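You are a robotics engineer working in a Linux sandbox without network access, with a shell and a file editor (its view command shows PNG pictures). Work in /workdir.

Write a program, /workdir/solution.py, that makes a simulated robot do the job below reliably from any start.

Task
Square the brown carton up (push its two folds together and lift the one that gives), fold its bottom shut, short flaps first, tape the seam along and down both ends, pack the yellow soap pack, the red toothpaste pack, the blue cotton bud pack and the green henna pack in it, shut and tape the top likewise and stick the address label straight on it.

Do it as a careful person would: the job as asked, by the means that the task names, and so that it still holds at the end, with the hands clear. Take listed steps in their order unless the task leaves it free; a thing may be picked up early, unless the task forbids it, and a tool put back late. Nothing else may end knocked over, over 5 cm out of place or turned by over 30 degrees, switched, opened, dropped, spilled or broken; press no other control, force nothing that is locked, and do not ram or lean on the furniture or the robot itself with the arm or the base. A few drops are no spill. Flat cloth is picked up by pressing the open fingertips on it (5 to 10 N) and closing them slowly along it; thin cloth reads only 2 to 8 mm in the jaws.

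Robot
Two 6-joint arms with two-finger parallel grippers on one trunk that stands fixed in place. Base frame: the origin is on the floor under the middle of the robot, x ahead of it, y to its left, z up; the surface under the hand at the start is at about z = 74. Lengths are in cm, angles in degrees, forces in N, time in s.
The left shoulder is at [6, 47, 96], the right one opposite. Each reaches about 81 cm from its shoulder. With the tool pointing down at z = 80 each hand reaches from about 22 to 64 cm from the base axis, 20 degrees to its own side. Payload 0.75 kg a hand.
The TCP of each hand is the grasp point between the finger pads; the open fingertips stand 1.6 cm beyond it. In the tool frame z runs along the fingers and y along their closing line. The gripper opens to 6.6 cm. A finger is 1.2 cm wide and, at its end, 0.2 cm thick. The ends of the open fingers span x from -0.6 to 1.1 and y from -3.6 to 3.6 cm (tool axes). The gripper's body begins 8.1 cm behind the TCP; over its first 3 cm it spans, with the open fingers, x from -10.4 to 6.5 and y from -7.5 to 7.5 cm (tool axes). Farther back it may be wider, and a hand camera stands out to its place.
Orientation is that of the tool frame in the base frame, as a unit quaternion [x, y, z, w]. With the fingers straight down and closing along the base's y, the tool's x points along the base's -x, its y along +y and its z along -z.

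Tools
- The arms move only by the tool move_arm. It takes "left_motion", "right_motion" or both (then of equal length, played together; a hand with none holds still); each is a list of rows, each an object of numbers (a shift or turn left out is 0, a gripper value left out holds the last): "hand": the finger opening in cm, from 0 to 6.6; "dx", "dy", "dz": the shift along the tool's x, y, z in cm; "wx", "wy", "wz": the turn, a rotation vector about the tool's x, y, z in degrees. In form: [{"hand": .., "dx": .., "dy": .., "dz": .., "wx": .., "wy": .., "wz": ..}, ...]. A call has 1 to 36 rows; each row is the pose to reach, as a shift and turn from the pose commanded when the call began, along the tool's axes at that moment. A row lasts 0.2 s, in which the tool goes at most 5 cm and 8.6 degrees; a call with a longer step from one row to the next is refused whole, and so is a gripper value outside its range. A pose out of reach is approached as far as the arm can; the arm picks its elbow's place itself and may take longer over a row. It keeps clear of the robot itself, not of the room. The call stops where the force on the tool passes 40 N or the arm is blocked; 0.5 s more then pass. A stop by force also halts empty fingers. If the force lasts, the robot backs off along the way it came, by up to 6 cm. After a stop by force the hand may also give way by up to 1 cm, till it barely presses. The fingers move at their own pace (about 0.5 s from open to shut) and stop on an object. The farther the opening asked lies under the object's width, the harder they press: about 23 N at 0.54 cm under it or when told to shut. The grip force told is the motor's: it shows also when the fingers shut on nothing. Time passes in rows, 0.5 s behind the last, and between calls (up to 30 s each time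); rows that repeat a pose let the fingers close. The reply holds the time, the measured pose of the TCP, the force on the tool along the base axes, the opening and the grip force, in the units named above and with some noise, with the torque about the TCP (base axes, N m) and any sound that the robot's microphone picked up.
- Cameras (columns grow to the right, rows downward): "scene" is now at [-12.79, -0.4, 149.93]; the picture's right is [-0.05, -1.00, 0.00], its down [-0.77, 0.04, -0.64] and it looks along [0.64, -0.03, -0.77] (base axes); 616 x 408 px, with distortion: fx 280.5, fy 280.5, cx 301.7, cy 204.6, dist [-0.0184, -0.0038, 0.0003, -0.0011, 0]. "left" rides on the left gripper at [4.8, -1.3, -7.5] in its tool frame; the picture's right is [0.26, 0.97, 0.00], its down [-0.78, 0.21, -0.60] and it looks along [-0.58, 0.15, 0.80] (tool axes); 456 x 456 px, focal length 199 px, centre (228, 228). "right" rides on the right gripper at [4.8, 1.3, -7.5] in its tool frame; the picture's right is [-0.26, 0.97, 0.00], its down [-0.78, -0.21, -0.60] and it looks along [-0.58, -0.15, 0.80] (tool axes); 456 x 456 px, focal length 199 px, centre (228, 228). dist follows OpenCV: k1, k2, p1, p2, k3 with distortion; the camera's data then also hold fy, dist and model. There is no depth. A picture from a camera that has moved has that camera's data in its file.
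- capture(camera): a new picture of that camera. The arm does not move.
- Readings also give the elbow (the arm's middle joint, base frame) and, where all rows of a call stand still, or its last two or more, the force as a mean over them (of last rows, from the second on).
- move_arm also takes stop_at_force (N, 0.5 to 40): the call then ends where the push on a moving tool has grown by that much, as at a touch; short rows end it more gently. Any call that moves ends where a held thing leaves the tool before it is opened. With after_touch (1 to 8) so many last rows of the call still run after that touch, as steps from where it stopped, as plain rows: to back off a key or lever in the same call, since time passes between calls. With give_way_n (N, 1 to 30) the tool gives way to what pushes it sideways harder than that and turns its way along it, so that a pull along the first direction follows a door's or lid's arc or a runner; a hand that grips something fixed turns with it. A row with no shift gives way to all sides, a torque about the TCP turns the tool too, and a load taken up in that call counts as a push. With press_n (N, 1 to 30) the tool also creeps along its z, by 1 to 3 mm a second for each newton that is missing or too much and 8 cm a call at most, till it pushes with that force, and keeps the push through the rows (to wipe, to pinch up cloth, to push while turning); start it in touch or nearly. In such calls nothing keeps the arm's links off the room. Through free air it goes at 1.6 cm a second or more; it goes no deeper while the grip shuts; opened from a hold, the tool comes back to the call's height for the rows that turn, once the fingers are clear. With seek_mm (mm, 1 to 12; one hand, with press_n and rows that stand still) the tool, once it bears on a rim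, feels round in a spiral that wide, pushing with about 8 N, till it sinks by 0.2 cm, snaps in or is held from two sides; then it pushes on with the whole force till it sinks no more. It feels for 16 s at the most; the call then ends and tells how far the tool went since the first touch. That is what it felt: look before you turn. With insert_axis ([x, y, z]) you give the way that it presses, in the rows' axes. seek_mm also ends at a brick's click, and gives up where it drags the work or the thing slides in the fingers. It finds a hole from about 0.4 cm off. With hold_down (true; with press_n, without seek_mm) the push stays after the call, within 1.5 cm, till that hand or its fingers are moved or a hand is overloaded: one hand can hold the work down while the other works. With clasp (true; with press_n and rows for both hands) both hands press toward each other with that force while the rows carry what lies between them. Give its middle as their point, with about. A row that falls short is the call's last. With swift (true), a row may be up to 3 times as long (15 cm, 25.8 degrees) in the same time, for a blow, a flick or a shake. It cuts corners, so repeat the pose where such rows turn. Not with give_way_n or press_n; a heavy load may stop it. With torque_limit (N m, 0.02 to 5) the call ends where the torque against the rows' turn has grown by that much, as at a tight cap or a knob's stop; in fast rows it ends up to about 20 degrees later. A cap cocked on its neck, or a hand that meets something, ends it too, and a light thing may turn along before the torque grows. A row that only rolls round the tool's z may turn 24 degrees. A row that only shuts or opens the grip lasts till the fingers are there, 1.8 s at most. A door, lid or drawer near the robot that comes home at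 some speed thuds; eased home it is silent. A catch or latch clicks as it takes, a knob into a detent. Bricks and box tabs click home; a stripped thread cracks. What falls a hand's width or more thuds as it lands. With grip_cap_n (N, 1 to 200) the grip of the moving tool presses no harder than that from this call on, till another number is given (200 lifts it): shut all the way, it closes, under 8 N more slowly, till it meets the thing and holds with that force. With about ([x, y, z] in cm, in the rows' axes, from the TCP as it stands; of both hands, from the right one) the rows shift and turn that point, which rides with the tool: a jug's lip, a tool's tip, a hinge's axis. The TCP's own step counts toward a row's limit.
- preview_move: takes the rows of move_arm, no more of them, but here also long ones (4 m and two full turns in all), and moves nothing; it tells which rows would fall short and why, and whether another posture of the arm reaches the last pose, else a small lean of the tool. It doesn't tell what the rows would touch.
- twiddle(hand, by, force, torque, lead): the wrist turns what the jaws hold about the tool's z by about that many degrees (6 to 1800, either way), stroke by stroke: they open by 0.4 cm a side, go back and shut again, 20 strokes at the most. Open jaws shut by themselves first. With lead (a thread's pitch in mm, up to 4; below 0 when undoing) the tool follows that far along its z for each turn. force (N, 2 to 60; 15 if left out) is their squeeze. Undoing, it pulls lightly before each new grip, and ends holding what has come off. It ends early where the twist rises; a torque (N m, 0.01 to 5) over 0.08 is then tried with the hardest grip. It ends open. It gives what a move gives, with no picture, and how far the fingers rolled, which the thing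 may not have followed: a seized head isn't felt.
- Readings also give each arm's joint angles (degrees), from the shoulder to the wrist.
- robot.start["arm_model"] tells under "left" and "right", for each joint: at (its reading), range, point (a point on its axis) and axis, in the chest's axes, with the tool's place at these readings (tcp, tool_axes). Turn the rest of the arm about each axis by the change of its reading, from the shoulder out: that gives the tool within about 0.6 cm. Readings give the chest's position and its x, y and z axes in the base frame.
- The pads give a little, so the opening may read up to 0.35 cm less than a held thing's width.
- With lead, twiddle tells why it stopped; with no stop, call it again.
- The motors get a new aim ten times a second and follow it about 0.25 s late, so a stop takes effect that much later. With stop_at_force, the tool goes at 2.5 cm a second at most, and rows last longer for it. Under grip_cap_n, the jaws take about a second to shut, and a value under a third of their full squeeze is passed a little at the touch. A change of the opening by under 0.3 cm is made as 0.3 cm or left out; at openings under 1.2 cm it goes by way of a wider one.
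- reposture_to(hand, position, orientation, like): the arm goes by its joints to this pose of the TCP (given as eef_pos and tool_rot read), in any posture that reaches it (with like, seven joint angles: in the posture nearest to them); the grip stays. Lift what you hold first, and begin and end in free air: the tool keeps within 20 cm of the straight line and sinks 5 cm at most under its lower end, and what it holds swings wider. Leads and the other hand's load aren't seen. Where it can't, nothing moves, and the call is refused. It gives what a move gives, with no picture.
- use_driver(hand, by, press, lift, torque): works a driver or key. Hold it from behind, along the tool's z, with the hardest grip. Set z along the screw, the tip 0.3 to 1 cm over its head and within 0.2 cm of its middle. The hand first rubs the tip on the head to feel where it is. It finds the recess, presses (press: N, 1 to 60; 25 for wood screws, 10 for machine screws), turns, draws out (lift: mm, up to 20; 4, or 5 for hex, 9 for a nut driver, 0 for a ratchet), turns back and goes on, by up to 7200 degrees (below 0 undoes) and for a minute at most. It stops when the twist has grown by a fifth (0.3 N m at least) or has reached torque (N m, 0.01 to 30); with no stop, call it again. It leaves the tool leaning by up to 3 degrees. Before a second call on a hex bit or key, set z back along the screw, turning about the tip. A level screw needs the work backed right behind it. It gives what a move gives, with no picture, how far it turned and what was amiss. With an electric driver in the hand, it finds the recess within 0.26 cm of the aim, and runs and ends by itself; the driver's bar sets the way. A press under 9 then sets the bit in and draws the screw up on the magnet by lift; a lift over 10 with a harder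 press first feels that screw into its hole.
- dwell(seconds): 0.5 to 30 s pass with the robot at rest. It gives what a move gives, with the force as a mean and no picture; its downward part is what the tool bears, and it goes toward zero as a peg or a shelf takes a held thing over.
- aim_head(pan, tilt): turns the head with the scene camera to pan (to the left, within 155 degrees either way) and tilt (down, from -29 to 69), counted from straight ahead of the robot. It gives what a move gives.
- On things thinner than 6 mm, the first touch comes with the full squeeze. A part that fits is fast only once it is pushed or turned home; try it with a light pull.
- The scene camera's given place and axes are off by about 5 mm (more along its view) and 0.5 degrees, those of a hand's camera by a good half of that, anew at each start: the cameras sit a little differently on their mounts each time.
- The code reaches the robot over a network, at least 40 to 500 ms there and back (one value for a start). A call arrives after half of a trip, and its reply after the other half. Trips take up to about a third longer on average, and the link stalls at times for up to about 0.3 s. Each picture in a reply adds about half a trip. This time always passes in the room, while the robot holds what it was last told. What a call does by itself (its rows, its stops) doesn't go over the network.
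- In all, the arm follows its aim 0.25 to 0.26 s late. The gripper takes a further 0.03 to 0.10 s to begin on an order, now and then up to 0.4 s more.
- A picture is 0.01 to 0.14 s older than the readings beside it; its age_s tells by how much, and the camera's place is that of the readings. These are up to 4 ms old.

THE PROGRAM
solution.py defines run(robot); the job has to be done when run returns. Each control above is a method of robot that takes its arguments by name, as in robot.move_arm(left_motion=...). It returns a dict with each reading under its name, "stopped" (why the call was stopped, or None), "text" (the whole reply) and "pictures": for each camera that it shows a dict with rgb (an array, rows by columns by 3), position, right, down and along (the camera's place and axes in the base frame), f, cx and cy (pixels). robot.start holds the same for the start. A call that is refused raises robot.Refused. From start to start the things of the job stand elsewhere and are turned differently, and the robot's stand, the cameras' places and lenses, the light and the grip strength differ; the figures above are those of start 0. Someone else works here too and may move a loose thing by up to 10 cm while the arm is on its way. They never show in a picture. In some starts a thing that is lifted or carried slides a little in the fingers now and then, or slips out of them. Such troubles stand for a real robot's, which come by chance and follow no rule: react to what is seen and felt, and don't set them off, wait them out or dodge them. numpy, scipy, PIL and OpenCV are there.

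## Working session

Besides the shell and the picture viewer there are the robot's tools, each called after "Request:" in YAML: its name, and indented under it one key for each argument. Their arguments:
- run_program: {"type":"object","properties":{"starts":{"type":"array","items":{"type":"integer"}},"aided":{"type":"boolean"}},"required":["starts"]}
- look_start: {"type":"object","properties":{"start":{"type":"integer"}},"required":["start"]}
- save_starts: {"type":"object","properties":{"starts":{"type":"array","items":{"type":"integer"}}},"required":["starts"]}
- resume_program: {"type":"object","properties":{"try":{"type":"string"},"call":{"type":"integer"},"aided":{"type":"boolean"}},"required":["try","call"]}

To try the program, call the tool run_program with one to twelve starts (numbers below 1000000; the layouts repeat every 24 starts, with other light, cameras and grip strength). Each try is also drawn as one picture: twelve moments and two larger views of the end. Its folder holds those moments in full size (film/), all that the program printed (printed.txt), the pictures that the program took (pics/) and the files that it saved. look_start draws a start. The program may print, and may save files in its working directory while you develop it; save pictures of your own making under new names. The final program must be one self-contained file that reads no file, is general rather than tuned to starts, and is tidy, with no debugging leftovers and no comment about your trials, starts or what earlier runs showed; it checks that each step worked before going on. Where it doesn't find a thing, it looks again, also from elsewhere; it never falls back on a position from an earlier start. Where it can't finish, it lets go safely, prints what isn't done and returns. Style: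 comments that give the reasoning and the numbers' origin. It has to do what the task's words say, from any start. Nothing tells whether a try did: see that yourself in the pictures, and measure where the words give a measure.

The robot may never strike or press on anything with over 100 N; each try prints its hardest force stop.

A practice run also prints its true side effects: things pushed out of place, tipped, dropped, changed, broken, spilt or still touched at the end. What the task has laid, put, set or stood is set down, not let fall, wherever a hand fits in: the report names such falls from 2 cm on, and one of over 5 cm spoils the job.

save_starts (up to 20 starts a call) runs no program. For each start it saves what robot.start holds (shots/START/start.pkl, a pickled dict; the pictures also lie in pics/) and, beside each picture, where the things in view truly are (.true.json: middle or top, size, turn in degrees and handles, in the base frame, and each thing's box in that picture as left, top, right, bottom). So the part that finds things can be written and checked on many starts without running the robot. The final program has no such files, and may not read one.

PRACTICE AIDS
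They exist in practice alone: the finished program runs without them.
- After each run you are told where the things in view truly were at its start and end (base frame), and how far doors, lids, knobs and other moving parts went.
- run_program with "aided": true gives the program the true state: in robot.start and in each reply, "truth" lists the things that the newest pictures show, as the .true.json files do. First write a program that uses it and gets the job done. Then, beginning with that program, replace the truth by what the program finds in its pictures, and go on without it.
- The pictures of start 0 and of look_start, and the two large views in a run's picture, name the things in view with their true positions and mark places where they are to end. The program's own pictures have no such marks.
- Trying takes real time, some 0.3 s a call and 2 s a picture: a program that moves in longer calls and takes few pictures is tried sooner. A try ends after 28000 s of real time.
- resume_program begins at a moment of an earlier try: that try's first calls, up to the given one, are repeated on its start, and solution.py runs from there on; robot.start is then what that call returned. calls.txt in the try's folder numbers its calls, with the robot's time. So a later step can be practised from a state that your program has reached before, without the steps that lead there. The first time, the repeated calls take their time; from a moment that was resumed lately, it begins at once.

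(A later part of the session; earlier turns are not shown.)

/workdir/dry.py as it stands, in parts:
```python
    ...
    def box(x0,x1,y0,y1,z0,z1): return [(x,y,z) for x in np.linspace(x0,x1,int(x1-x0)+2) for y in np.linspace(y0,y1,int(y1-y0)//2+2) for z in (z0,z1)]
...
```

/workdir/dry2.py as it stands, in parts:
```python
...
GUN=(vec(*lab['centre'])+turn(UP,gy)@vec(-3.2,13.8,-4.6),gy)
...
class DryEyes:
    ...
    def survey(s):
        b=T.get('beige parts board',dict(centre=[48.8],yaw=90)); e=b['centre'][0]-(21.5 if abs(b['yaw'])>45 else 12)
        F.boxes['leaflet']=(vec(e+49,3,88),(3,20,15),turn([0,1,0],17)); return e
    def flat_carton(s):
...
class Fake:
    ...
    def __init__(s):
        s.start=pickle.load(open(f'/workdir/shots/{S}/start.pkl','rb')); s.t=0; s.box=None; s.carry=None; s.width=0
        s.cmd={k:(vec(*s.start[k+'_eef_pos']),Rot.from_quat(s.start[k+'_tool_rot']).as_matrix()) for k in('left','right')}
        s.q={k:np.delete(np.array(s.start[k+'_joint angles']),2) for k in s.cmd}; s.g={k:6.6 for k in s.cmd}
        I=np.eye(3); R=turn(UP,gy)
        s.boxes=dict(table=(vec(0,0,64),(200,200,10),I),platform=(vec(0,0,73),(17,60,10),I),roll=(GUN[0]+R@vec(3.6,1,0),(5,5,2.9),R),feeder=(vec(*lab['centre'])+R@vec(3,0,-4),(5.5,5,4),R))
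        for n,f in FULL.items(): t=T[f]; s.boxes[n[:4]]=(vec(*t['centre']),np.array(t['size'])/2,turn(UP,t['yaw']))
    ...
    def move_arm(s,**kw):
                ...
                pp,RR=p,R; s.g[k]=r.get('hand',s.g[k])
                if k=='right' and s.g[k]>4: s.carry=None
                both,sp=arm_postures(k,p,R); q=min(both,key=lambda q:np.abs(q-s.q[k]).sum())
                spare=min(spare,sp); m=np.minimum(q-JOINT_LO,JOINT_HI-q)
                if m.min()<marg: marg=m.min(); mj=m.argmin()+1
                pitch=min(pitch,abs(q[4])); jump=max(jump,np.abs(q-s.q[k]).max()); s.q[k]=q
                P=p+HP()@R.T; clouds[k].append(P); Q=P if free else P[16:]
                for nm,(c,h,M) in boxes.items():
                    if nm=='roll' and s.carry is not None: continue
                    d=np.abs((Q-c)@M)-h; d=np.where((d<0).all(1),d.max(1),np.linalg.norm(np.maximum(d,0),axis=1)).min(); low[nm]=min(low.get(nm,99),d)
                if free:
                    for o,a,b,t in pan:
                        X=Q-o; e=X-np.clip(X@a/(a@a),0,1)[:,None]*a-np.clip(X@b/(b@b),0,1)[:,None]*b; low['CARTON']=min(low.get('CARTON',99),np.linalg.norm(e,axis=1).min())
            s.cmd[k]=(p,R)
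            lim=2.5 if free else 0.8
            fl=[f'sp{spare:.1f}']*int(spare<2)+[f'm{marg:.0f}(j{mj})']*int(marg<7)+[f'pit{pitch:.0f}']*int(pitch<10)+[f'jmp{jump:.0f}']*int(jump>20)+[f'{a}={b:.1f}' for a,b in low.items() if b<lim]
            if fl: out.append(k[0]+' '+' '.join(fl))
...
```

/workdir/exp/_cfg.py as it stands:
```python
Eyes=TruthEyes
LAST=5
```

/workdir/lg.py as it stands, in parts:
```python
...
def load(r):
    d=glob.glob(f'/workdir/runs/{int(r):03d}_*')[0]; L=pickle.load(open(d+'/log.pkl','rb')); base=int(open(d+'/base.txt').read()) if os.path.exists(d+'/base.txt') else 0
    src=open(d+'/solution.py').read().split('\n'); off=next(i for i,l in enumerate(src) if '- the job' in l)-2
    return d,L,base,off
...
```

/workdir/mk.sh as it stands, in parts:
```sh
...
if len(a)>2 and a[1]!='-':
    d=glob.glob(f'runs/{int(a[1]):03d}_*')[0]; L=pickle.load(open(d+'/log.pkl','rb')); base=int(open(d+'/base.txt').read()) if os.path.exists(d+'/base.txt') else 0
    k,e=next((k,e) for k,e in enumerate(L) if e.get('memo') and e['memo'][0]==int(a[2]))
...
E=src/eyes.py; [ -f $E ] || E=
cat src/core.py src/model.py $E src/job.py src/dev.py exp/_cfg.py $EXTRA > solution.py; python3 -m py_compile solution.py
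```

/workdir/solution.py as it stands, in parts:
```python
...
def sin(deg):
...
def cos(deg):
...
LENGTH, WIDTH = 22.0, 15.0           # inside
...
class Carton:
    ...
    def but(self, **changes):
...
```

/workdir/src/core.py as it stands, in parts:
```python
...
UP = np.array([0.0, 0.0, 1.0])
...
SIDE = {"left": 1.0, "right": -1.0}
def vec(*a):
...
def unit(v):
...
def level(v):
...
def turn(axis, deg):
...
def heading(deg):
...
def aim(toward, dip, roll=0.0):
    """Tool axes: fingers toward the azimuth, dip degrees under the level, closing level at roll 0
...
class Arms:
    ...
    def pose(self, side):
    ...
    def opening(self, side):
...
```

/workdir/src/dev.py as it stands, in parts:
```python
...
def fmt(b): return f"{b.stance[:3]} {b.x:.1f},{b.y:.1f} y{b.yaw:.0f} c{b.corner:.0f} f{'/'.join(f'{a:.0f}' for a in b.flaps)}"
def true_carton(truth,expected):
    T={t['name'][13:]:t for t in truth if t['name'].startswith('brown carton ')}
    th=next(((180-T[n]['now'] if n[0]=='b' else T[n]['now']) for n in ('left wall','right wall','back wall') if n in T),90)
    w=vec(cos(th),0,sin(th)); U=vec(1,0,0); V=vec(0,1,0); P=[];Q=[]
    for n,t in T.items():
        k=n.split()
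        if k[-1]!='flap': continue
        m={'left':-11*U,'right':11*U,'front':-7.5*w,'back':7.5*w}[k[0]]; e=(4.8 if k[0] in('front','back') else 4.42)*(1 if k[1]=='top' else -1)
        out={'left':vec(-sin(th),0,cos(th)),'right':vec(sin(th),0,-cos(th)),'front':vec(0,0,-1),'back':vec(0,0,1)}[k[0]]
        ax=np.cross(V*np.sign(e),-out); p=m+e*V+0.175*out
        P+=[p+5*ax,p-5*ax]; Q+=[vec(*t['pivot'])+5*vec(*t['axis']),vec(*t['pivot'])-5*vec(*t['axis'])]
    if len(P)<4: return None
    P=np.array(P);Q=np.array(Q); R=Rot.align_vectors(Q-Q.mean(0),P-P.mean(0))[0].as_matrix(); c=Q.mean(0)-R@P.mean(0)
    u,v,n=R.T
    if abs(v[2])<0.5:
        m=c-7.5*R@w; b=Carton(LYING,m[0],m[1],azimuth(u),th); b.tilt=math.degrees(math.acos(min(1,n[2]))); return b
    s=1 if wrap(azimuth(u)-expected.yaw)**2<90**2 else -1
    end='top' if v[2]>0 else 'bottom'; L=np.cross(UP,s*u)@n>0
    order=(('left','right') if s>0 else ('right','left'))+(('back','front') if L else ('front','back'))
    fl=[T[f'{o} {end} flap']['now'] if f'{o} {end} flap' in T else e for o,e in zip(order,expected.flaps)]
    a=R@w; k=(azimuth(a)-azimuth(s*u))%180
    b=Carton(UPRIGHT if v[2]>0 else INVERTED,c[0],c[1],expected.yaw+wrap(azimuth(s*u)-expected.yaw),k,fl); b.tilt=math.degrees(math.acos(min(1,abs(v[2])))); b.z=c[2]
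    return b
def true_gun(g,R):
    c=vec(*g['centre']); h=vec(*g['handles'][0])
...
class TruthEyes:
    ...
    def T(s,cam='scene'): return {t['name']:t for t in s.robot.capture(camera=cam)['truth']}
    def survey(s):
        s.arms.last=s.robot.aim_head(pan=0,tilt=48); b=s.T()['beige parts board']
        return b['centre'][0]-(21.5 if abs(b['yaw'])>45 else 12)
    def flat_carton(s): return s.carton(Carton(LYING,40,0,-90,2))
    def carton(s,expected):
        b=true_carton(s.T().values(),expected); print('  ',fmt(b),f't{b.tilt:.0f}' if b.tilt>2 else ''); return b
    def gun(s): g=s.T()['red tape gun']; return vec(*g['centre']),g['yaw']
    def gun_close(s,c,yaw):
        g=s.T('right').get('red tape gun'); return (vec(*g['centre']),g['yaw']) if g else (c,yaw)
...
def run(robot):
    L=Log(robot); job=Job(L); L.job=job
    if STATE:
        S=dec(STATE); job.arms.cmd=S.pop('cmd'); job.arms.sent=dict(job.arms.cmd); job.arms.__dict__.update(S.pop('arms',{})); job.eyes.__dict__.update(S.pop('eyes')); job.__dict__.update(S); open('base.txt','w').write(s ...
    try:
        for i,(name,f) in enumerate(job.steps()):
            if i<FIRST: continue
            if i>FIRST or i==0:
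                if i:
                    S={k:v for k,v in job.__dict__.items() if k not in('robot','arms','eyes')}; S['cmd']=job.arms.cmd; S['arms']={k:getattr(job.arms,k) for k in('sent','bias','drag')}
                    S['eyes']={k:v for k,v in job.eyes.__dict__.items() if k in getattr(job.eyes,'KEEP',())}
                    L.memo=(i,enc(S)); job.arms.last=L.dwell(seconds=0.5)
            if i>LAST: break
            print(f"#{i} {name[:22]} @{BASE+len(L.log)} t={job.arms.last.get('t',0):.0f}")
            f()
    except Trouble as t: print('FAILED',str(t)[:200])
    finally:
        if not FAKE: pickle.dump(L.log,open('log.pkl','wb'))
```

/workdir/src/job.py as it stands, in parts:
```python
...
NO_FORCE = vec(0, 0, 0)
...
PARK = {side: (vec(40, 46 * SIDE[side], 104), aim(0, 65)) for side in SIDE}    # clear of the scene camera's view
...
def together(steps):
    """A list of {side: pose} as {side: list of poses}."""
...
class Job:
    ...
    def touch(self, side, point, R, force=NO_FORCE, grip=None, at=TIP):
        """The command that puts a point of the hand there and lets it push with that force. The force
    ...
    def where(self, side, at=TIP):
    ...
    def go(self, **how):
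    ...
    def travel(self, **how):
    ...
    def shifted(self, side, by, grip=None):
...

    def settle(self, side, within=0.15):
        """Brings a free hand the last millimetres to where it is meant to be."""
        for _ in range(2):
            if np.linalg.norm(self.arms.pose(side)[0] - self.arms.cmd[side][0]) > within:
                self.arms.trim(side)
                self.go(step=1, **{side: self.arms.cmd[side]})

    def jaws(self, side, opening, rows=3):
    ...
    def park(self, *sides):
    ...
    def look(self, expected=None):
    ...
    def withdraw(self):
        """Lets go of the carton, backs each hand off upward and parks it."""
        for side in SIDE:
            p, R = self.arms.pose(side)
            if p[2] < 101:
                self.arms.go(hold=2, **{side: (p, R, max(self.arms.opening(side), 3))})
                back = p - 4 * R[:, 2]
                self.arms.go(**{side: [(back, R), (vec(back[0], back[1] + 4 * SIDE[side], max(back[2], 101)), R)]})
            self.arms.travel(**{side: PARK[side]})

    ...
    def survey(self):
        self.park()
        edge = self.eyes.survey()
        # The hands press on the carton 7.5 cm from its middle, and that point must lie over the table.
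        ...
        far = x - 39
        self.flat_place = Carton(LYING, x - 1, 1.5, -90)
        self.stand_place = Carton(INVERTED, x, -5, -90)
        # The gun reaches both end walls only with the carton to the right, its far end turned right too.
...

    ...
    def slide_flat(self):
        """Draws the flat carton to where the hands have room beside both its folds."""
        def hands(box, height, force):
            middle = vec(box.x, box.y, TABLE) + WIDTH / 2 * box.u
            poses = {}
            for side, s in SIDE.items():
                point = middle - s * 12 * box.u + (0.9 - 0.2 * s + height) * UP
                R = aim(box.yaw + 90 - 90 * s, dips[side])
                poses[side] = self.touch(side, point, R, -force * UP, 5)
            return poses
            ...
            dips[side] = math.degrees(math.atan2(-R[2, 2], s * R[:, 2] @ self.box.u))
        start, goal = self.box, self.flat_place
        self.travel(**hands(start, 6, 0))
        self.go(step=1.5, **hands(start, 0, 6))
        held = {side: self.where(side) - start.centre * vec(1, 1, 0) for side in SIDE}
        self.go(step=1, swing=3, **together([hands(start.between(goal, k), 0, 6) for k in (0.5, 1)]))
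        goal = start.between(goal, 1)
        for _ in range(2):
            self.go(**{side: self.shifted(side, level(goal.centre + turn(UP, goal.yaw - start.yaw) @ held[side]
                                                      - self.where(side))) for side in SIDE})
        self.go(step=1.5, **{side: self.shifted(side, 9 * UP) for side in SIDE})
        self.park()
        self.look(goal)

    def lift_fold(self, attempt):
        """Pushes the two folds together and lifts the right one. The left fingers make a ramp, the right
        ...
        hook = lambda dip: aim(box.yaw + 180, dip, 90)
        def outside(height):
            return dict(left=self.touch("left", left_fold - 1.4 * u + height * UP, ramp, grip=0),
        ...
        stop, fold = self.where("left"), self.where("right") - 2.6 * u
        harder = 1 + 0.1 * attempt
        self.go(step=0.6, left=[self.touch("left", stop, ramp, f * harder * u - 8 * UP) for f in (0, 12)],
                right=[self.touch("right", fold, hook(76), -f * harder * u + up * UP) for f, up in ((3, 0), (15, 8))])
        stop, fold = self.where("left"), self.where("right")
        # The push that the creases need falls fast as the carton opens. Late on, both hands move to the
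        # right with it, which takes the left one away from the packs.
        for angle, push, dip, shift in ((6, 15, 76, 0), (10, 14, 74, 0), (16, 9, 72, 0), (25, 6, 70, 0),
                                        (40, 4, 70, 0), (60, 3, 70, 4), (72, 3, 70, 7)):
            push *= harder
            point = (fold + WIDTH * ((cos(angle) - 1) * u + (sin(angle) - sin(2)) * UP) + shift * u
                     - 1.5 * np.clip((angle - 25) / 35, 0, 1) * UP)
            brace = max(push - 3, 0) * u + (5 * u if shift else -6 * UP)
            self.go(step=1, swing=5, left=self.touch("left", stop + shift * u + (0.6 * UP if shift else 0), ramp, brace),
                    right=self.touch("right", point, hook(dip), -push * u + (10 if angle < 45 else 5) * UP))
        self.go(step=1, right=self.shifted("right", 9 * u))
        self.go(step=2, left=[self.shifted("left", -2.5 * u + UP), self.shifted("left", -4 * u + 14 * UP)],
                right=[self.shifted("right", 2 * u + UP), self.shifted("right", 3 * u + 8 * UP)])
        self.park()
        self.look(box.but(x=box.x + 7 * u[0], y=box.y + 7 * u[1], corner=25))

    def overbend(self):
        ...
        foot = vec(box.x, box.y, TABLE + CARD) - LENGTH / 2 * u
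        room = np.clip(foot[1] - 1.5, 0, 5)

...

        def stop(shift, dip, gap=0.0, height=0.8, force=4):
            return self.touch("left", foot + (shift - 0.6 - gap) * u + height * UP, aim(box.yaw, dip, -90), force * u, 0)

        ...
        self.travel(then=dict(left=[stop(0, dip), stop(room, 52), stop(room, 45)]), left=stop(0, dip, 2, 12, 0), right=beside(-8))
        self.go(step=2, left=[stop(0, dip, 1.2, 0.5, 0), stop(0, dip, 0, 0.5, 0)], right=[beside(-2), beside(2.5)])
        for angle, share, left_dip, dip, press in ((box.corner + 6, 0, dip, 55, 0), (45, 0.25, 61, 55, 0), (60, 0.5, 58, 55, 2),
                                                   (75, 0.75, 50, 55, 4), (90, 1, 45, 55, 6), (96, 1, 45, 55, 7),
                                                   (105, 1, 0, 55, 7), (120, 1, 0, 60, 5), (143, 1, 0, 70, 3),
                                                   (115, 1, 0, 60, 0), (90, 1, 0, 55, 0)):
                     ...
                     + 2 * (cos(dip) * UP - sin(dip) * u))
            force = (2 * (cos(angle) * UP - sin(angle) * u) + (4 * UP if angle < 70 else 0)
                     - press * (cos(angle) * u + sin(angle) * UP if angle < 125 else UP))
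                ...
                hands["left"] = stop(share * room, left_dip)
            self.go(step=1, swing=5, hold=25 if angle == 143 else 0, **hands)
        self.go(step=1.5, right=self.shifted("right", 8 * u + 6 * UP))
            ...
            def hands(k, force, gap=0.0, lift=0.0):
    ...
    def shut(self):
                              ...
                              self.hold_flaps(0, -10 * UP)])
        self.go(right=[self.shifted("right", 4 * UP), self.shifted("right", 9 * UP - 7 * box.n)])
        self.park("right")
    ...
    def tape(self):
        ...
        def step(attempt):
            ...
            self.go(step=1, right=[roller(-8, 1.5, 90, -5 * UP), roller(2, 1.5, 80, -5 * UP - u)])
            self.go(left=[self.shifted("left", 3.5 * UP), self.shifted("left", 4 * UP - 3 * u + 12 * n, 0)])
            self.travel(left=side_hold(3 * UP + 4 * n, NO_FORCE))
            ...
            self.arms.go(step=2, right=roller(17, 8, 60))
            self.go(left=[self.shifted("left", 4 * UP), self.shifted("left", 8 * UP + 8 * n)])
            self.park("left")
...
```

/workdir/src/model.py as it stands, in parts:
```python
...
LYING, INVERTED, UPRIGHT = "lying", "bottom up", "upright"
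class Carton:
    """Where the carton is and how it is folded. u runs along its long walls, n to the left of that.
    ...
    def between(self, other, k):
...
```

```bash
cd /workdir && python3 - <<'P'
s=open('lg.py').read()
s=s.replace("d=glob.glob(f'/workdir/runs/{int(r):03d}_*')[0];","r,_,st=str(r).partition('_'); d=glob.glob(f'/workdir/runs/{int(r):03d}_start'+(st or '*'))[0];")
open('lg.py','w').write(s)
s=open('mk.sh').read()
s=s.replace("d=glob.glob(f'runs/{int(a[1]):03d}_*')[0];","r,_,st=a[1].partition('_'); d=glob.glob(f'runs/{int(r):03d}_start'+(st or '*'))[0];")
open('mk.sh','w').write(s)
P
python3 lg.py 51_2 1 22 l soap| cut -c1-200; python3 lg.py 49 13 27 a soap | cut -c1-200; sed -n 1,30p dry.py
```

```text
1 survey:115  l[ 40.4  46.1 102.4]e[-0.   0.1 -0. ]o6.6 r[ 40.2 -46.1 102.2]e[-0.3 -0.1 -0.2]o6.6 C[42.7, 1.5, 74.2]y-90t0 soap[35.3, 21.8, 76.4]y0.0t0
2 survey:655 aim_he l[ 40.4  46.1 102.4]e[-0.   0.1 -0. ]o6.6 C[42.7, 1.5, 74.2]y-90t0 soap[35.3, 21.8, 76.4]y0.0t0
3 survey:655 scene C[42.7, 1.5, 74.2]y-90t0 soap[35.3, 21.8, 76.4]y0.0t0
4 carton:659 scene C[42.7, 1.5, 74.2]y-90t0 soap[35.3, 21.8, 76.4]y0.0t0
5 run:714 dwell l[ 40.4  46.1 102.4]e[-0.1  0.1 -0. ]o6.6 C[42.7, 1.5, 74.2]y-90t0 soap[35.3, 21.8, 76.4]y0.0t0
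6 slide_fl:157  l[42.4  6.  80.4]e[-0.4 -0.  -0.3]o5.0 r[ 42.8 -17.4  81.1]e[0.  0.6 0. ]o5.0 C[42.7, 1.5, 74.2]y-90t0 soap[35.3, 21.8, 76.4]y0.0t0
7 slide_fl:158  l[42.9  6.2 75.2]e[ 0.5 -0.2  1.4]o5.1 r[ 42.3 -18.3  75.2]e[-0.   0.1  0.8]o4.9 C[42.8, 1.5, 74.2]y-90t0 soap[35.3, 21.8, 76.4]y0.0t0
8 slide_fl:160  l[39.5  6.3 75.3]e[ 1.8 -0.1  1.4]o4.9 r[ 38.4 -18.2  75.3]e[0.7 0.1 0.7]o5.0 C[39.5, 1.5, 74.2]y-91t0 soap[35.3, 21.8, 76.4]y0.0t0
9 slide_fl:163  l[38.4  6.3 75.3]e[2.1 0.  1.4]o4.9 r[ 37.4 -18.3  75.3]e[0.5 0.  0.7]o5.0 C[38.3, 1.5, 74.2]y-90t0 soap[35.3, 21.8, 76.4]y0.0t0
10 slide_fl:163  l[38.3  6.3 75.3]e[2.3 0.2 1.4]o4.9 r[ 37.4 -18.3  75.3]e[0.4 0.  0.7]o5.0 C[38.3, 1.5, 74.2]y-90t0 soap[35.3, 21.8, 76.4]y0.0t0
11 slide_fl:165  l[36.2  6.3 82.3]e[ 0.2  0.1 -0.6]o5.0 r[ 36.9 -18.7  83.3]e[-0.1 -0.4 -0.2]o5.0 C[37.0, 1.8, 74.2]y-86t0 soap[35.3, 21.8, 76.4]y0.0t0
12 slide_fl:166  l[ 40.5  46.1 102.8]e[0.  0.1 0.3]o5.0 r[ 40.2 -46.4 102. ]e[-0.3 -0.4 -0.4]o5.0 C[37.0, 1.8, 74.2]y-86t0 soap[35.3, 21.8, 76.4]y0.0t0
13 carton:659 scene C[37.0, 1.8, 74.2]y-86t0 soap[35.3, 21.8, 76.4]y0.0t0
14 lift_fol:181  l[36.5 14.2 80.8]e[ 0.2  0.1 -0.2]o0.0 r[ 38.7 -25.   81.3]e[-0.   0.6  0.3]o0.0 C[37.0, 1.8, 74.2]y-86t0 soap[35.3, 21.8, 76.4]y0.0t0
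15 lift_fol:182  STOP 5 (left hand): the force on the tool passed i l[36.4 13.9 74.6]e[0. 0. 0.]o0.0 r[ 38.6 -25.4  73.9]e[0. 0. 0.]o0.0 C[37.0, 1.8, 74.2]y-86t0 soap[35.3, 21.8, 76.4]y0.0t0
16 withdraw:107  l[36.3 13.2 75.1]e[-0.1 -0.6  0.5]o2.9 C[37.0, 1.8, 74.2]y-86t0 soap[35.2, 22.1, 76.4]y0.0t0
17 withdraw:109  l[35.9 20.1 99.4]e[-0.4  0.2 -0.2]o3.0 C[37.0, 1.8, 74.2]y-86t0 soap[35.1, 22.9, 76.4]y-3.0t0
18 withdraw:110  l[ 40.2  46.1 102.3]e[-0.2  0.1 -0.2]o3.0 C[37.0, 1.8, 74.2]y-86t0 soap[35.1, 22.9, 76.4]y-3.0t0
19 withdraw:107  l[ 40.2  46.2 102.2]e[-0.2  0.2 -0.2]o3.0 r[ 38.3 -24.7  74.3]e[-0.2  0.7  0.4]o2.9 C[37.0, 3.1, 74.2]y-87t0 soap[35.1, 22.9, 76.4]y-3.0t0
20 withdraw:109  l[ 40.2  46.2 102.2]e[-0.2  0.2 -0.2]o3.0 r[ 38.7 -30.9  99.4]e[ 0.1 -0.4 -0.1]o3.0 C[37.0, 3.1, 74.2]y-87t0 soap[35.1, 22.9, 76.4]y-3.0t0
21 withdraw:110  l[ 40.2  46.2 102.2]e[-0.2  0.2 -0.2]o3.0 r[ 40.5 -46.4 102.7]e[ 0.  -0.4  0.2]o3.0 C[37.0, 3.1, 74.2]y-87t0 soap[35.1, 22.9, 76.4]y-3.0t0
22 carton:659 scene C[37.0, 3.1, 74.2]y-87t0 soap[35.1, 22.9, 76.4]y-3.0t0
13 carton:648 scene C[36.8, 1.6, 74.2]y-88t0  soap[35.3, 21.8, 76.4]y0.0t0
14 lift_fol:178  l[36.4 14.3 81.2]e[-0.2  0.3  0.2]o0.0 r[ 37.8 -25.5  81.6]e[0.2 0.2 0.6]o0.0 C[36.8, 1.6, 74.2]y-88t0  soap[35.3, 21.8, 76.4]y0.0t0
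15 lift_fol:179  l[36.7 14.  74.3]e[0.1 0.1 0.7]o0.0 r[ 37.8 -25.4  74.1]e[0.2 0.4 0.5]o0.0 C[36.8, 1.6, 74.2]y-88t0  soap[35.3, 21.8, 76.4]y0.0t0
16 lift_fol:182  l[37.1 14.5 74.3]e[2.7 2.7 0.1]o0.0 r[ 37.7 -22.7  74.5]e[ 1.4 -4.  -0.9]o0.0 C[37.2, 3.5, 74.2]y-89t0  soap[35.3, 21.9, 76.4]y0.0t0
17 lift_fol:193  l[37.  14.6 74.3]e[ 2.2  2.5 -0. ]o0.0 r[ 37.7 -22.6  75.5]e[ 1.4 -4.1 -1.5]o0.0 C[37.1, 3.5, 74.2]y-88t0 lw7 soap[35.3, 21.9, 76.4]y0.0t0
18 lift_fol:193  l[37.1 14.7 74.3]e[2.1 2.4 0. ]o0.0 r[ 38.2 -22.2  76.9]e[ 1.8 -3.6 -1.1]o0.0 C[37.3, 3.6, 74.2]y-88t0 lw12 soap[35.4, 22.0, 76.4]y0.0t0
19 lift_fol:193  l[37.2 14.7 74.3]e[1.4 1.3 0.3]o0.0 r[ 38.2 -21.8  78.5]e[ 1.1 -2.3 -0.8]o0.0 C[37.4, 3.6, 74.2]y-88t0 lw18 soap[35.4, 22.0, 76.4]y0.0t0
20 lift_fol:193  l[37.2 14.7 74.3]e[0.9 0.6 0.4]o0.0 r[ 37.8 -21.   80.6]e[ 0.4 -1.6 -0.9]o0.0 C[37.3, 3.5, 74.2]y-88t0 lw27 soap[35.4, 22.0, 76.4]y0.0t0
21 lift_fol:193  l[37.2 14.7 74.3]e[0.6 0.1 0.5]o0.0 r[ 38.  -19.2  83.4]e[ 0.5 -1.5 -0.7]o0.0 C[37.4, 3.5, 74.2]y-88t0 lw41 soap[35.4, 22.0, 76.4]y0.0t0
22 lift_fol:193  l[37.9 12.  74.6]e[ 1.6  2.6 -0.6]o0.0 r[ 38.  -19.3  86. ]e[ 0.6 -1.1 -0.1]o0.0 C[37.9, 0.7, 74.3]y-89t1 lw56 soap[35.4, 22.0, 76.4]y0.0t0
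23 lift_fol:193  l[37.   7.4 75. ]e[ 0.7  1.1 -0.3]o0.0 r[ 37.3 -19.   86.7]e[-0.  -0.7 -0.7]o0.0 C[37.2, -3.9, 74.6]y-88t2 lw78 soap[35.4, 22.0, 76.4]y0.0t0
24 lift_fol:195  r[ 37.7 -27.1  87.1]e[ 0.1  0.2 -0.3]o0.0 C[37.0, -4.5, 74.2]y-88t0 lw26 soap[35.4, 22.0, 76.4]y0.0t0
25 lift_fol:196  l[35.8 10.5 88.3]e[-0.4  0.2 -1. ]o0.0 r[ 37.3 -30.2  94.6]e[-0.3  0.1 -0.8]o0.0 C[37.0, -4.5, 74.2]y-88t0 lw26 soap[35.4, 22.0, 76.4]y0.0t0
26 lift_fol:198  l[ 40.7  45.9 102.5]e[ 0.3 -0.1  0. ]o0.0 r[ 40.4 -45.8 102. ]e[-0.1  0.2 -0.4]o0.0 C[37.0, -4.5, 74.2]y-88t0  soap[35.4, 22.0, 76.4]y0.0t0
27 carton:648 scene C[37.0, -4.5, 74.2]y-88t0  soap[35.4, 22.0, 76.4]y0.0t0
#!/usr/bin/env python3
"""dry.py run call : runs solution.py on a kinematic stand-in that begins at that call of that run"""
import sys,pickle,glob,runpy,os,numpy as np,math
from scipy.spatial.transform import Rotation as Rot
import functools
@functools.lru_cache(None)
def _hp(g):
    def box(x0,x1,y0,y1,z0,z1): return [(x,y,z) for x in np.linspace(x0,x1,int(x1-x0)+2) for y in np.linspace(y0,y1,int(y1-y0)//2+2) for z in (z0,z1)]
    P=[]
    for z in (1.6,0.3,-1,-2.4,-3.8,-5.3,-6.6,-8):
        k=min(1,(1.6-z)/6.9); P+=[(x,s*(g/2+y),z) for x in (-.6-2.4*k,1.1+1.9*k) for s in (-1,1) for y in (0,.2+2.5*k)]
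    P+=box(-2,2,-7.5,7.5,-10.7,-8.1)+box(5,7,-2.3,2.3,-9.5,-7.5)
    P+=[(x,y,z) for x,z in ((-5,-11.5),(-6.5,-10.9),(-8,-10.3),(-9.2,-9.9),(-10.4,-9.5),(-11.5,-11),(-11.5,-13.5)) for y in (-2.5,0,2.5)]
    P+=[(x,y,z) for x in (-3,3) for y in (-3,3) for z in (-13,-16,-19,-22)]
    return np.array(P)
def hand_points(g): return _hp(round(g,1))
class Fake:
    class Refused(Exception): pass
    def __init__(s,G,L,i):
        s.carry={}; s.G=G; s.start=dict(L[i]); s.state=dict(L[i]); s.truth=[e for e in L[:i+3] if e['call']=='capture'][-1].get('truth',[]) if any(e['call']=='capture' for e in L[:i+3]) else []
        s.pic=next((e['pic'] for e in L if 'pic' in e),None); s.t=0; s.n=0
        s.cmd=dict(L[i+1]['cmd0']); s.q={k:np.delete(np.array(s.start[k+'_joint angles']),2) for k in s.cmd}; s.g={k:s.start[k+'_opening'] for k in s.cmd}
        s.boxes=[('table',(0,0,64),(200,200,10)),('platform',(0,0,73),(17,60,10))]
    def reply(s):
        r=dict(s.state); r['stopped']=None; r['truth']=s.truth; r['t']=s.t
        for k,(p,R) in s.cmd.items():
            r[k+'_eef_pos']=list(p); r[k+'_tool_rot']=list(Rot.from_matrix(R).as_quat()); r[k+'_joint angles']=list(np.insert(s.q[k],2,0)); r[k+'_opening']=s.g[k]
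        return r
    def capture(s,camera): return dict(truth=s.truth,pictures={camera:s.pic})
    def dwell(s,seconds): return s.reply()
```

```bash
cd /workdir && python3 - <<'P'
from lg import *
d,L,b,o=load('51_16')
for t in L[3]['truth']:
    if 'carton' in t['name']: print(t)
d,L,b,o=load('49')
for t in L[78]['truth']:
    if 'carton' in t['name'] and 'flap' not in t['name']: print(t)
P
```

```text
{'name': 'brown carton', 'centre': [48.8, 4.1, 74.2], 'size': [22.0, 9.6, 0.4], 'yaw': -100.0, 'tilt': 0, 'foot_top_z': [74.0, 74.3]}
{'name': 'brown carton inside', 'top': [44.6, 4.8, 81.8], 'size': [20.8, 13.8], 'yaw': -100.0}
{'name': 'brown carton', 'centre': [35.8, -10.1, 74.2], 'size': [22.0, 9.6, 0.4], 'yaw': -90.0, 'tilt': 0, 'foot_top_z': [74.0, 74.3]}
{'name': 'brown carton inside', 'top': [31.6, -10.1, 81.8], 'size': [20.8, 13.8], 'yaw': -90.0}
{'name': 'brown carton left wall', 'centre': [35.9, 0.8, 81.9], 'moves': 'turns', 'axis': [-1.0, 0.0, 0.0], 'pivot': [35.9, 0.3, 89.4], 'now': 87.8, 'shut_open': [90.0, 0.0]}
{'name': 'brown carton back wall', 'centre': [35.8, -10.7, 89.5], 'moves': 'turns', 'axis': [-1.0, 0.0, 0.0], 'pivot': [35.8, -21.7, 89.3], 'now': 92.2, 'shut_open': [90.0, 0.0]}
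```

```bash
cd /workdir && python3 - <<'P'
s=open('src/dev.py').read()
s=s.replace('''    T={t['name'][13:]:t for t in truth if t['name'].startswith('brown carton ')}
    th=next(((180-T[n]['now'] if n[0]=='b' else T[n]['now']) for n in ('left wall','right wall','back wall') if n in T),90)
''','''    T={t['name'][13:]:t for t in truth if t['name'].startswith('brown carton')}
    th=next(((180-T[n]['now'] if n[0]=='b' else T[n]['now']) for n in ('left wall','right wall','back wall') if n in T),None)
    seen=th is not None
    if not seen: th=expected.corner if expected.stance==LYING else 90
''').replace('''    if len(P)<4: return None
''','''    if '' in T and 'inside' in T:
        c=vec(*T['']['centre']); d=vec(*T['inside']['top'])-c; h=heading(T['']['yaw'])
        if len(P)>=4:
            M=Rot.align_vectors(np.array(Q)-np.mean(Q,0),np.array(P)-np.mean(P,0))[0].as_matrix(); h=h*np.sign(h@M[:,0])
        elif np.cross(h,d)[2]*0+(np.cross(UP,h)@d if d[2]<6 else -np.cross(UP,h)@d)*(1 if d[2]>0 else -1)<0: h=-h
        m=-7.5*w-vec(0,0,.175); P+=[m,m+vec(0,-4.2,7.65)]; Q+=[c,c+d]
        if len(P)<6: P+=[m+8*U,m-8*U]; Q+=[c+8*h,c-8*h]
    if len(P)<4: return None
''').replace("b.tilt=math.degrees(math.acos(min(1,n[2]))); return b","b.tilt=math.degrees(math.acos(min(1,n[2]))); b.unseen='' if seen else 'c'; return b").replace("b.z=c[2]\n","b.z=c[2]\n    b.unseen=('' if seen else 'c')+''.join(str(i) for i,o in enumerate(order) if f'{o} {end} flap' not in T)\n")
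s=s.replace("""b=true_carton(s.T().values(),expected); print('  ',fmt(b),f't{b.tilt:.0f}' if b.tilt>2 else ''); return b""","""b=true_carton(s.T().values(),expected)
        if b is None: print('   unseen'); return expected
        print('  ',fmt(b),f't{b.tilt:.0f}' if b.tilt>2 else '','?'+b.unseen if b.unseen else ''); return b""")
s=s.replace("""        return b['centre'][0]-(21.5 if abs(b['yaw'])>45 else 12)""","""        return b['centre'][0]-(21.5 if abs(b['yaw'])>45 else 12), b['centre'][1]-(6.6 if abs(b['yaw'])>45 else 13.2)""")
s=s.replace("    except Trouble as t: print('FAILED',str(t)[:200])\n","    except Trouble as t: print('FAILED',str(t)[:200])\n    except Exception as t:\n        import traceback; print(''.join(traceback.format_tb(t.__traceback__)[-2:]),repr(t)[:300])\n")
open('src/dev.py','w').write(s)
s=open('dry2.py').read()
s=s.replace("turn([0,1,0],17)); return e","turn([0,1,0],17)); return e,b['centre'][1]-(6.6 if abs(b['yaw'])>45 else 13.2)").replace("dict(centre=[48.8],yaw=90)","dict(centre=[48.8,25.8],yaw=90)")
s=s.replace("feeder=(","handle=(GUN[0]+R@vec(-9,-1.8,0),(6.5,1.2,1.5),R),feeder=(").replace("if nm=='roll' and","if nm in('roll','handle') and")
open('dry2.py','w').write(s)

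s=open('src/job.py').read()
s=s.replace("edge = self.eyes.survey()","edge, packs_side = self.eyes.survey()")
s=s.replace("        self.flat_place = Carton(LYING, x - 1, 1.5, -90)\n","        # The left hand needs 7 cm between its fold and the packs; the gun leaves little room on the right.\n        self.flat_place = Carton(LYING, x - 1, min(packs_side - 18, 5), -90)\n")
s=s.replace('''    def settle(self''','''    def off(self, side, *moves, grip=None):
        """Waypoints that ease a pressing hand back to where it is, and move it on from there."""
        p, R = self.arms.pose(side)
        return [(p + by, R, grip) for by in (0, *moves)]

    def settle(self''')
old=s[s.index('        start, goal = self.box, self.flat_place'):s.index('    def lift_fold')]
new='''        start, goal = self.box, self.flat_place
        self.travel(**hands(start, 5, 0))
        self.go(step=0.7, **hands(start, 0, 4))
        # The drag on the table is about 1.5 N for each hand.
        lead = 1.5 * unit(level(goal.centre - start.centre))
        self.go(step=1, swing=3, **together([hands(start.between(goal, k), 0, 4, lead) for k in (0.5, 1)]))
        self.go(step=1.5, **{side: self.off(side, 9 * UP) for side in SIDE})
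        self.park()
        self.look(goal)

'''
s=s.replace(old,new).replace("def hands(box, height, force):","def hands(box, height, force, lead=NO_FORCE):").replace("(0.9 - 0.2 * s + height) * UP","(1.1 - 0.05 * s + height) * UP").replace("self.touch(side, point, R, -force * UP, 5)","self.touch(side, point, R, lead - force * UP, 5)")
old=s[s.index('        def outside(height):'):s.index('        harder = ')]
new='''
        def outside(height, gap=1.2, dip=76):
            return dict(left=self.touch("left", left_fold - gap * u + height * UP, aim(box.yaw, dip, -90), grip=0),
                        right=self.touch("right", right_fold + 1.2 * u + height * UP, hook(76), grip=0))
        self.travel(**outside(5))
        self.go(step=0.7, **outside(0.1))
        # Only at the fold is there room to lean the left hand toward the packs.
        self.go(step=0.7, left=[outside(0.1, 0.2, 70)["left"], outside(0, 0.2, 61 - attempt)["left"]])
        stop, fold = left_fold - 0.2 * u, right_fold + 0.2 * u
        stop[2], fold[2] = self.where("left")[2], self.where("right")[2]
'''
s=s.replace(old,new).replace("ramp, f * harder * u - 8 * UP) for f in (0, 12)]","ramp, f * harder * u - 5 * UP) for f in (3, 13)]").replace("for f, up in ((3, 0), (15, 8))]","for f, up in ((3, 0), (13, 3))]")
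s=s.replace("((6, 15, 76, 0), (10, 14, 74, 0), (16, 9, 72, 0), (25, 6, 70, 0),\n                                        (40, 4, 70, 0), (60, 3, 70, 4), (72, 3, 70, 7))","((6, 13, 76, 0), (10, 11, 74, 0), (16, 7, 72, 0), (25, 4, 70, 0),\n                                        (40, 3, 70, 0), (60, 2, 70, 4), (72, 2, 70, 7))")
s=s.replace("brace = max(push - 3, 0) * u + (5 * u if shift else -6 * UP)","brace = push * u - (0 if shift else 4) * UP").replace("-push * u + (10 if angle < 45 else 5) * UP))","-push * u + (4 if angle < 45 else 1) * UP))")
old=s[s.index('            if p[2] < 101:'):s.index('            self.arms.travel(**{side: PARK[side]})')]
new='''            if p[2] < 101:
                self.arms.go(step=1, hold=2, **{side: (p, R, 3 if 0.3 < self.arms.opening(side) < 3 else None)})
                back = p - 4 * R[:, 2] + 2 * UP
                self.arms.go(**{side: [(back, R), (vec(back[0], back[1] + 4 * SIDE[side], max(back[2], 101)), R)]})
'''
s=s.replace(old,new)
s=s.replace('''self.go(right=[self.shifted("right", 4 * UP), self.shifted("right", 9 * UP - 7 * box.n)])''','''self.go(step=2, right=self.off("right", 3 * UP, 8 * UP - 7 * box.n))''')
s=s.replace('''self.go(left=[self.shifted("left", 3.5 * UP), self.shifted("left", 4 * UP - 3 * u + 12 * n, 0)])''','''self.go(step=2, left=self.off("left", 2.5 * UP, 3 * UP - 3 * u + 12 * n))''')
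s=s.replace('''self.go(left=[self.shifted("left", 4 * UP), self.shifted("left", 8 * UP + 8 * n)])''','''self.go(step=2, left=self.off("left", 3 * UP, 7 * UP + 8 * n))''')
s=s.replace("self.go(step=2, left=[stop(0, dip, 1.2, 0.5, 0), stop(0, dip, 0, 0.5, 0)], right=[beside(-2), beside(2.5)])","self.go(step=1.5, left=[stop(0, dip, 1.2, 0.8, 0), stop(0, dip, 0, 0.7, 0)], right=[beside(-2), beside(2.5)])").replace("gap=0.0, height=0.8, force=4)","gap=0.0, height=0.7, force=2)")
s=s.replace("(4 * UP if angle < 70 else 0)","(1 * UP if angle < 70 else 0)").replace("(60, 0.5, 58, 55, 2)","(60, 0.5, 58, 55, 1)").replace("(75, 0.75, 50, 55, 4), (90, 1, 45, 55, 6), (96, 1, 45, 55, 7)","(75, 0.75, 50, 55, 3), (90, 1, 45, 55, 5), (96, 1, 45, 55, 6)").replace("(105, 1, 0, 55, 7), (120, 1, 0, 60, 5), (143, 1, 0, 70, 3)","(105, 1, 0, 55, 6), (120, 1, 0, 60, 4), (139, 1, 0, 70, 2)").replace("angle == 143","angle == 139")
open('src/job.py','w').write(s)
P
./mk.sh truth && for s in 2 16 11; do python3 dry2.py $s | grep -v "repost" | sed -n '/#1/,/#5/p'; done 2>&1 | cut -c1-150; ./mk.sh truth - - 5
```

```text
#1 squaring the carton up @2 t=4
#2 standing it bottom up @8 t=20
   step:272 l soap=0.0
   step:273 l soap=-1.5
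   step:274 l soap=0.3
#3 folding the bottom's s @21 t=59
#4 shutting and taping th @29 t=86
   shut:383T l CARTON=0.8
   jaws:84 r handle=-1.2
   take_gun:427 r handle=-0.4
   step:473 HANDS 3.8
   put_gun_back:441 r table=-0.0
   jaws:84 r table=-0.0 handle=0.3
   put_gun_back:443 r handle=0.5
#5 turning it over @78 t=236
#1 squaring the carton up @2 t=4
#2 standing it bottom up @8 t=21
   step:272 l toot=-1.4
   step:273 l toot=-1.5
   step:274 l toot=0.3
#3 folding the bottom's s @21 t=60
   step:300 l sp1.1
   step:302 l sp1.3
   step:303 l sp1.3
   step:304 l sp1.8
#4 shutting and taping th @29 t=86
   shut:382 l sp1.9
   shut:383T l CARTON=1.1
   jaws:84 r handle=-1.2
   take_gun:427 r handle=-0.3
   step:468 r sp1.5
   step:469 r sp1.3
   step:473 HANDS 3.7
   put_gun_back:441 r table=0.1
   jaws:84 r table=0.1 handle=0.4
   put_gun_back:443 r handle=0.5
#5 turning it over @78 t=236
#1 squaring the carton up @2 t=4
#2 standing it bottom up @8 t=19
   step:272 l soap=0.0 henn=0.0
   step:273 l soap=-0.3 henn=0.2
   step:274 l soap=0.3
#3 folding the bottom's s @21 t=58
#4 shutting and taping th @29 t=84
   shut:383T l CARTON=0.8
   jaws:84 r handle=-1.2
   take_gun:427 r handle=-0.4
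   step:473 HANDS 3.8
   put_gun_back:441 r table=-0.1
   jaws:84 r table=-0.1 handle=0.2
   put_gun_back:443 r platform=0.7 handle=0.5
#5 turning it over @78 t=234
```

```bash
cd /workdir && sed -i 's/min(packs_side - 18, 5), -90)/min(packs_side - 18, 5), -90, corner=2)/' src/job.py && ./mk.sh truth && for s in 2 16 11; do python3 dry2.py $s | grep -v "repost" | sed -n '/#1/,/#3/p'; done 2>&1 | cut -c1-150; ./mk.sh truth - - 5
```

```text
#1 squaring the carton up @2 t=4
   lift_fold:192 l soap=0.2
   overbend:230 r handle=0.5
#2 standing it bottom up @38 t=95
#3 folding the bottom's s @51 t=133
#1 squaring the carton up @2 t=4
   lift_fold:188 l toot=0.6
   lift_fold:192 l table=0.6 toot=-0.1
   lift_fold:203 l toot=0.8
#2 standing it bottom up @38 t=95
#3 folding the bottom's s @51 t=133
#1 squaring the carton up @2 t=4
   lift_fold:186 r roll=-0.0
   lift_fold:188 l soap=0.6
   lift_fold:192 l table=0.7 soap=0.0 | r roll=0.7
   overbend:230 r roll=-0.5
   overbend:249 r roll=0.3
#2 standing it bottom up @38 t=92
#3 folding the bottom's s @51 t=131
```

Request:
run_program:
  starts: [2]
  aided: true

```text
start 2: the program ran to its end; ended at 5 s after 4 calls; force stops 0; side effects: none; picture: runs/052_start2/film.png
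truly, at the start (base frame, cm): brown carton middle [42.7, 1.5, 74.2], turned -90.0 degrees; yellow soap pack middle [35.3, 21.8, 76.4], turned 0.0 degrees; brown carton inside top [38.5, 1.5, 81.8], turned -90.0 degrees; red toothpaste pack middle [37.6, 30.8, 76.4], turned 0.0 degrees; blue cotton bud pack middle [52.8, 30.8, 76.6], turned 0.0 degrees; green henna pack middle [50.3, 21.8, 76.5], turned 0.0 degrees; address label middle [47.3, -48.0, 82.3], turned -90.0 degrees; beige parts board middle [43.8, 25.8, 74.4], turned -90.0 degrees; brown carton back bottom flap middle [34.1, -13.5, 75.1], turned to 0.0 degrees (shut 90.0, open 0.0); brown carton back wall middle [42.7, -13.5, 75.1], turned to 178.0 degrees (shut 90.0, open 0.0); brown carton front bottom flap middle [34.1, 1.5, 74.2], turned to 0.0 degrees (shut 90.0, open 0.0); brown carton left bottom flap middle [34.5, 5.0, 74.8], turned to 0.0 degrees (shut 90.0, open 0.0); brown carton left wall middle [42.7, 5.0, 74.8], turned to 2.0 degrees (shut 90.0, open 0.0); brown carton back top flap middle [51.4, -13.5, 75.1], turned to 0.0 degrees (shut 90.0, open 0.0); brown carton front top flap middle [51.4, 1.5, 74.2], turned to 0.0 degrees (shut 90.0, open 0.0); brown carton left top flap middle [51.0, 5.0, 74.8], turned to 0.0 degrees (shut 90.0, open 0.0)
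truly, at the end (base frame, cm): brown carton middle [42.7, 1.5, 74.2], turned -90.0 degrees; yellow soap pack middle [35.3, 21.8, 76.4], turned 0.0 degrees; brown carton inside top [38.5, 1.5, 81.8], turned -90.0 degrees; red toothpaste pack middle [37.6, 30.8, 76.4], turned 0.0 degrees; blue cotton bud pack middle [52.8, 30.8, 76.6], turned 0.0 degrees; green henna pack middle [50.3, 21.8, 76.5], turned 0.0 degrees; address label middle [47.3, -48.0, 82.3], turned -90.0 degrees; label feeder middle [49.9, -48.0, 78.5], turned -90.0 degrees; red tape gun middle [43.7, -34.2, 77.7], turned 0.0 degrees; black parts board middle [43.8, -41.0, 74.4], turned -90.0 degrees; beige parts board middle [43.8, 25.8, 74.4], turned -90.0 degrees; yellow t-shirt middle [66.9, 46.2, 77.4], its own corners (two of the hem, then the upper outer ends) [[62.9, 44.0, 74.5], [66.6, 43.8, 74.6], [73.2, 38.3, 74.5], [66.7, 52.3, 77.8]], the middle of its top edge [71.5, 48.5, 74.6], 19% lying open; white wash tub middle [66.8, 45.0, 78.0], turned -90.0 degrees; brown carton right top flap middle [51.0, -17.0, 74.4], turned to -0.0 degrees (shut 90.0, open 0.0); brown carton back wall middle [42.7, -13.5, 75.1], turned to 178.0 degrees (shut 90.0, open 0.0); brown carton back bottom flap middle [34.1, -13.5, 75.1], turned to 0.0 degrees (shut 90.0, open 0.0)
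truly, parts that move: brown carton back bottom flap turns from 90 (shut) to 0 (open) degrees: 0 at the start, 0 to 0 on the way, 0 at the end; brown carton back wall turns from 90 (shut) to 0 (open) degrees: 178 at the start, 178 to 178 on the way, 178 at the end; brown carton front bottom flap turns from 90 (shut) to 0 (open) degrees: 0 at the start, 0 to 0 on the way, 0 at the end; brown carton left bottom flap turns from 90 (shut) to 0 (open) degrees: 0 at the start, 0 to 0 on the way, 0 at the end; brown carton left wall turns from 90 (shut) to 0 (open) degrees: 2 at the start, 2 to 2 on the way, 2 at the end; brown carton back top flap turns from 90 (shut) to 0 (open) degrees: 0 at the start, 0 to 0 on the way, 0 at the end; brown carton front top flap turns from 90 (shut) to 0 (open) degrees: 0 at the start, 0 to 0 on the way, 0 at the end; brown carton left top flap turns from 90 (shut) to 0 (open) degrees: 0 at the start, 0 to 0 on the way, 0 at the end
#0 finding the carton @0 t=0
  File "solution.py", line 1018, in carton
    b=true_carton(s.T().values(),expected)
  File "solution.py", line 981, in true_carton
    if k[-1]!='flap': continue
       ~^^^^
 IndexError('list index out of range')
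```

```bash
cd /workdir && python3 - <<'P'
s=open('src/dev.py').read()
s=s.replace("if k[-1]!='flap': continue","if k[-1:]!=['flap']: continue")
open('src/dev.py','w').write(s)
s=open('src/job.py').read()
s=s.replace("Carton(LYING, x - 1, min(packs_side - 18, 5)","Carton(LYING, max(34.0, edge + 7), min(packs_side - 18.2, 5)")
old=s[s.index("        # The push that the creases need falls"):s.index('        self.go(step=1, right=self.shifted("right", 9 * u))')]
new='''        # The push that the creases need falls fast as the carton opens.
        for angle, push, dip in ((6, 13, 76), (10, 11, 74), (16, 7, 72), (25, 4, 70), (40, 3, 70), (60, 2, 70), (74, 2, 70)):
            point = (fold + WIDTH * ((cos(angle) - 1) * u + (sin(angle) - sin(2)) * UP)
                     - 1.5 * np.clip((angle - 25) / 35, 0, 1) * UP)
            self.go(step=1, swing=5, left=self.touch("left", stop, ramp, harder * push * u - 4 * UP),
                    right=self.touch("right", point, hook(dip), -harder * push * u + (4 if angle < 45 else 1) * UP))
        self.jaws("right", 0, 10)
'''
s=s.replace(old,new).replace("self.look(box.but(x=box.x + 7 * u[0], y=box.y + 7 * u[1], corner=25))","self.look(box.but(corner=27))")
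s=s.replace('''left=[self.shifted("left", -2.5 * u + UP), self.shifted("left", -4 * u + 14 * UP)]''','''left=self.off("left", -2 * u + 3 * UP, -4 * u + 14 * UP)''')
s=s.replace("room = np.clip(foot[1] - 1.5, 0, 5)","room = np.clip(foot[1] - 1.5, 0, 11)").replace("(45, 0.25, 61, 55, 0), (60, 0.5, 58, 55, 1)","(45, 0.2, 61, 55, 0), (60, 0.5, 60, 55, 1)").replace("(75, 0.75, 50, 55, 3)","(75, 0.8, 54, 55, 3)")
open('src/job.py','w').write(s)
P
./mk.sh truth && for s in 2 16 11 13; do python3 dry2.py $s | grep -v "repost" | sed -n '/#1/,/#3/p'; done 2>&1 | cut -c1-150; ./mk.sh truth - - 5
python3 - <<'P'
from lg import *
G={}; exec(open('solution.py').read(),G)
for r in ('51_16','49','50'):
    d,L,b,o=load(r)
    for e in L:
        if 'expected' in e:
            x=G['true_carton'](e['truth'],G['Carton'](*e['expected'])); T=[t for t in e['truth'] if t['name'] in('brown carton','brown carton inside')]; y=G['true_carton'](T,G['Carton'](*e['expected'])); print(G['fmt'](x),x.unseen,'|',y and G['fmt'](y))
P
```

```text
#1 squaring the carton up @2 t=4
   lift_fold:188 l soap=0.6
   lift_fold:192 l table=0.7 soap=-0.0
#2 standing it bottom up @39 t=98
#3 folding the bottom's s @52 t=136
#1 squaring the carton up @2 t=4
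   lift_fold:188 l toot=0.6
   lift_fold:192 l table=0.6 toot=-0.1
   lift_fold:199 l toot=0.8
   lift_fold:199 l toot=0.7
   lift_fold:199 l toot=0.7
   lift_fold:203 l toot=0.4
#2 standing it bottom up @39 t=98
#3 folding the bottom's s @52 t=137
#1 squaring the carton up @2 t=4
   lift_fold:188 l soap=0.6
   lift_fold:192 l soap=0.1
#2 standing it bottom up @39 t=96
#3 folding the bottom's s @52 t=135
#1 squaring the carton up @2 t=4
   lift_fold:188 l soap=0.6
   lift_fold:192 l soap=0.1
#2 standing it bottom up @39 t=97
#3 folding the bottom's s @52 t=136
lyi 48.8,4.1 y-100 c2 f0/0/0/0 c | lyi 48.8,4.1 y-100 c2 f0/0/0/0
lyi 42.7,1.5 y-90 c2 f0/0/0/0  | lyi 42.7,1.5 y-90 c2 f0/0/0/0
lyi 36.8,1.6 y-88 c2 f0/0/0/0  | lyi 36.8,1.6 y-88 c2 f0/0/0/0
lyi 37.0,-4.5 y-88 c26 f0/0/0/0  | lyi 37.0,-4.5 y-88 c25 f0/0/0/0
lyi 36.9,-9.5 y-88 c69 f0/0/0/0  | lyi 36.9,-9.5 y-88 c91 f0/0/0/0
lyi 36.4,-9.8 y-89 c83 f0/0/0/0  | lyi 36.4,-9.8 y-89 c91 f0/0/0/0
lyi 35.8,-10.1 y-90 c88 f0/0/0/0  | lyi 35.8,-10.1 y-90 c91 f0/0/0/0
bot 39.1,-5.2 y-97 c95 f-0/0/0/0 23 | bot 39.0,-5.8 y-97 c90 f0/0/0/0
bot 39.3,-4.7 y-99 c90 f104/98/0/0 c03 | bot 39.2,-4.4 y-98 c90 f104/104/0/0
bot 39.4,-10.0 y-31 c87 f104/86/0/1 02 | bot 39.1,-9.8 y-31 c90 f104/98/0/0
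bot 37.7,-13.2 y-29 c87 f104/88/46/46 02 | bot 37.4,-13.1 y-29 c90 f104/104/46/46
lyi 34.5,-38.1 y11 c87 f0/0/0/0  | bot 38.3,-44.3 y22 c92 f104/88/46/46
lyi 34.5,-38.1 y10 c87 f0/0/0/0  | bot 37.9,-44.5 y21 c89 f0/0/0/0
bot 38.7,-10.0 y-34 c90 f106/104/0/1 c02 | bot 38.6,-9.9 y-34 c90 f106/106/0/0
bot 35.4,-15.7 y-28 c87 f109/104/1/47  | bot 35.0,-15.5 y-28 c90 f90/90/90/90
bot 35.3,-15.6 y-29 c90 f109/104/1/47 c02 | bot 35.0,-15.5 y-28 c90 f109/104/1/47
```

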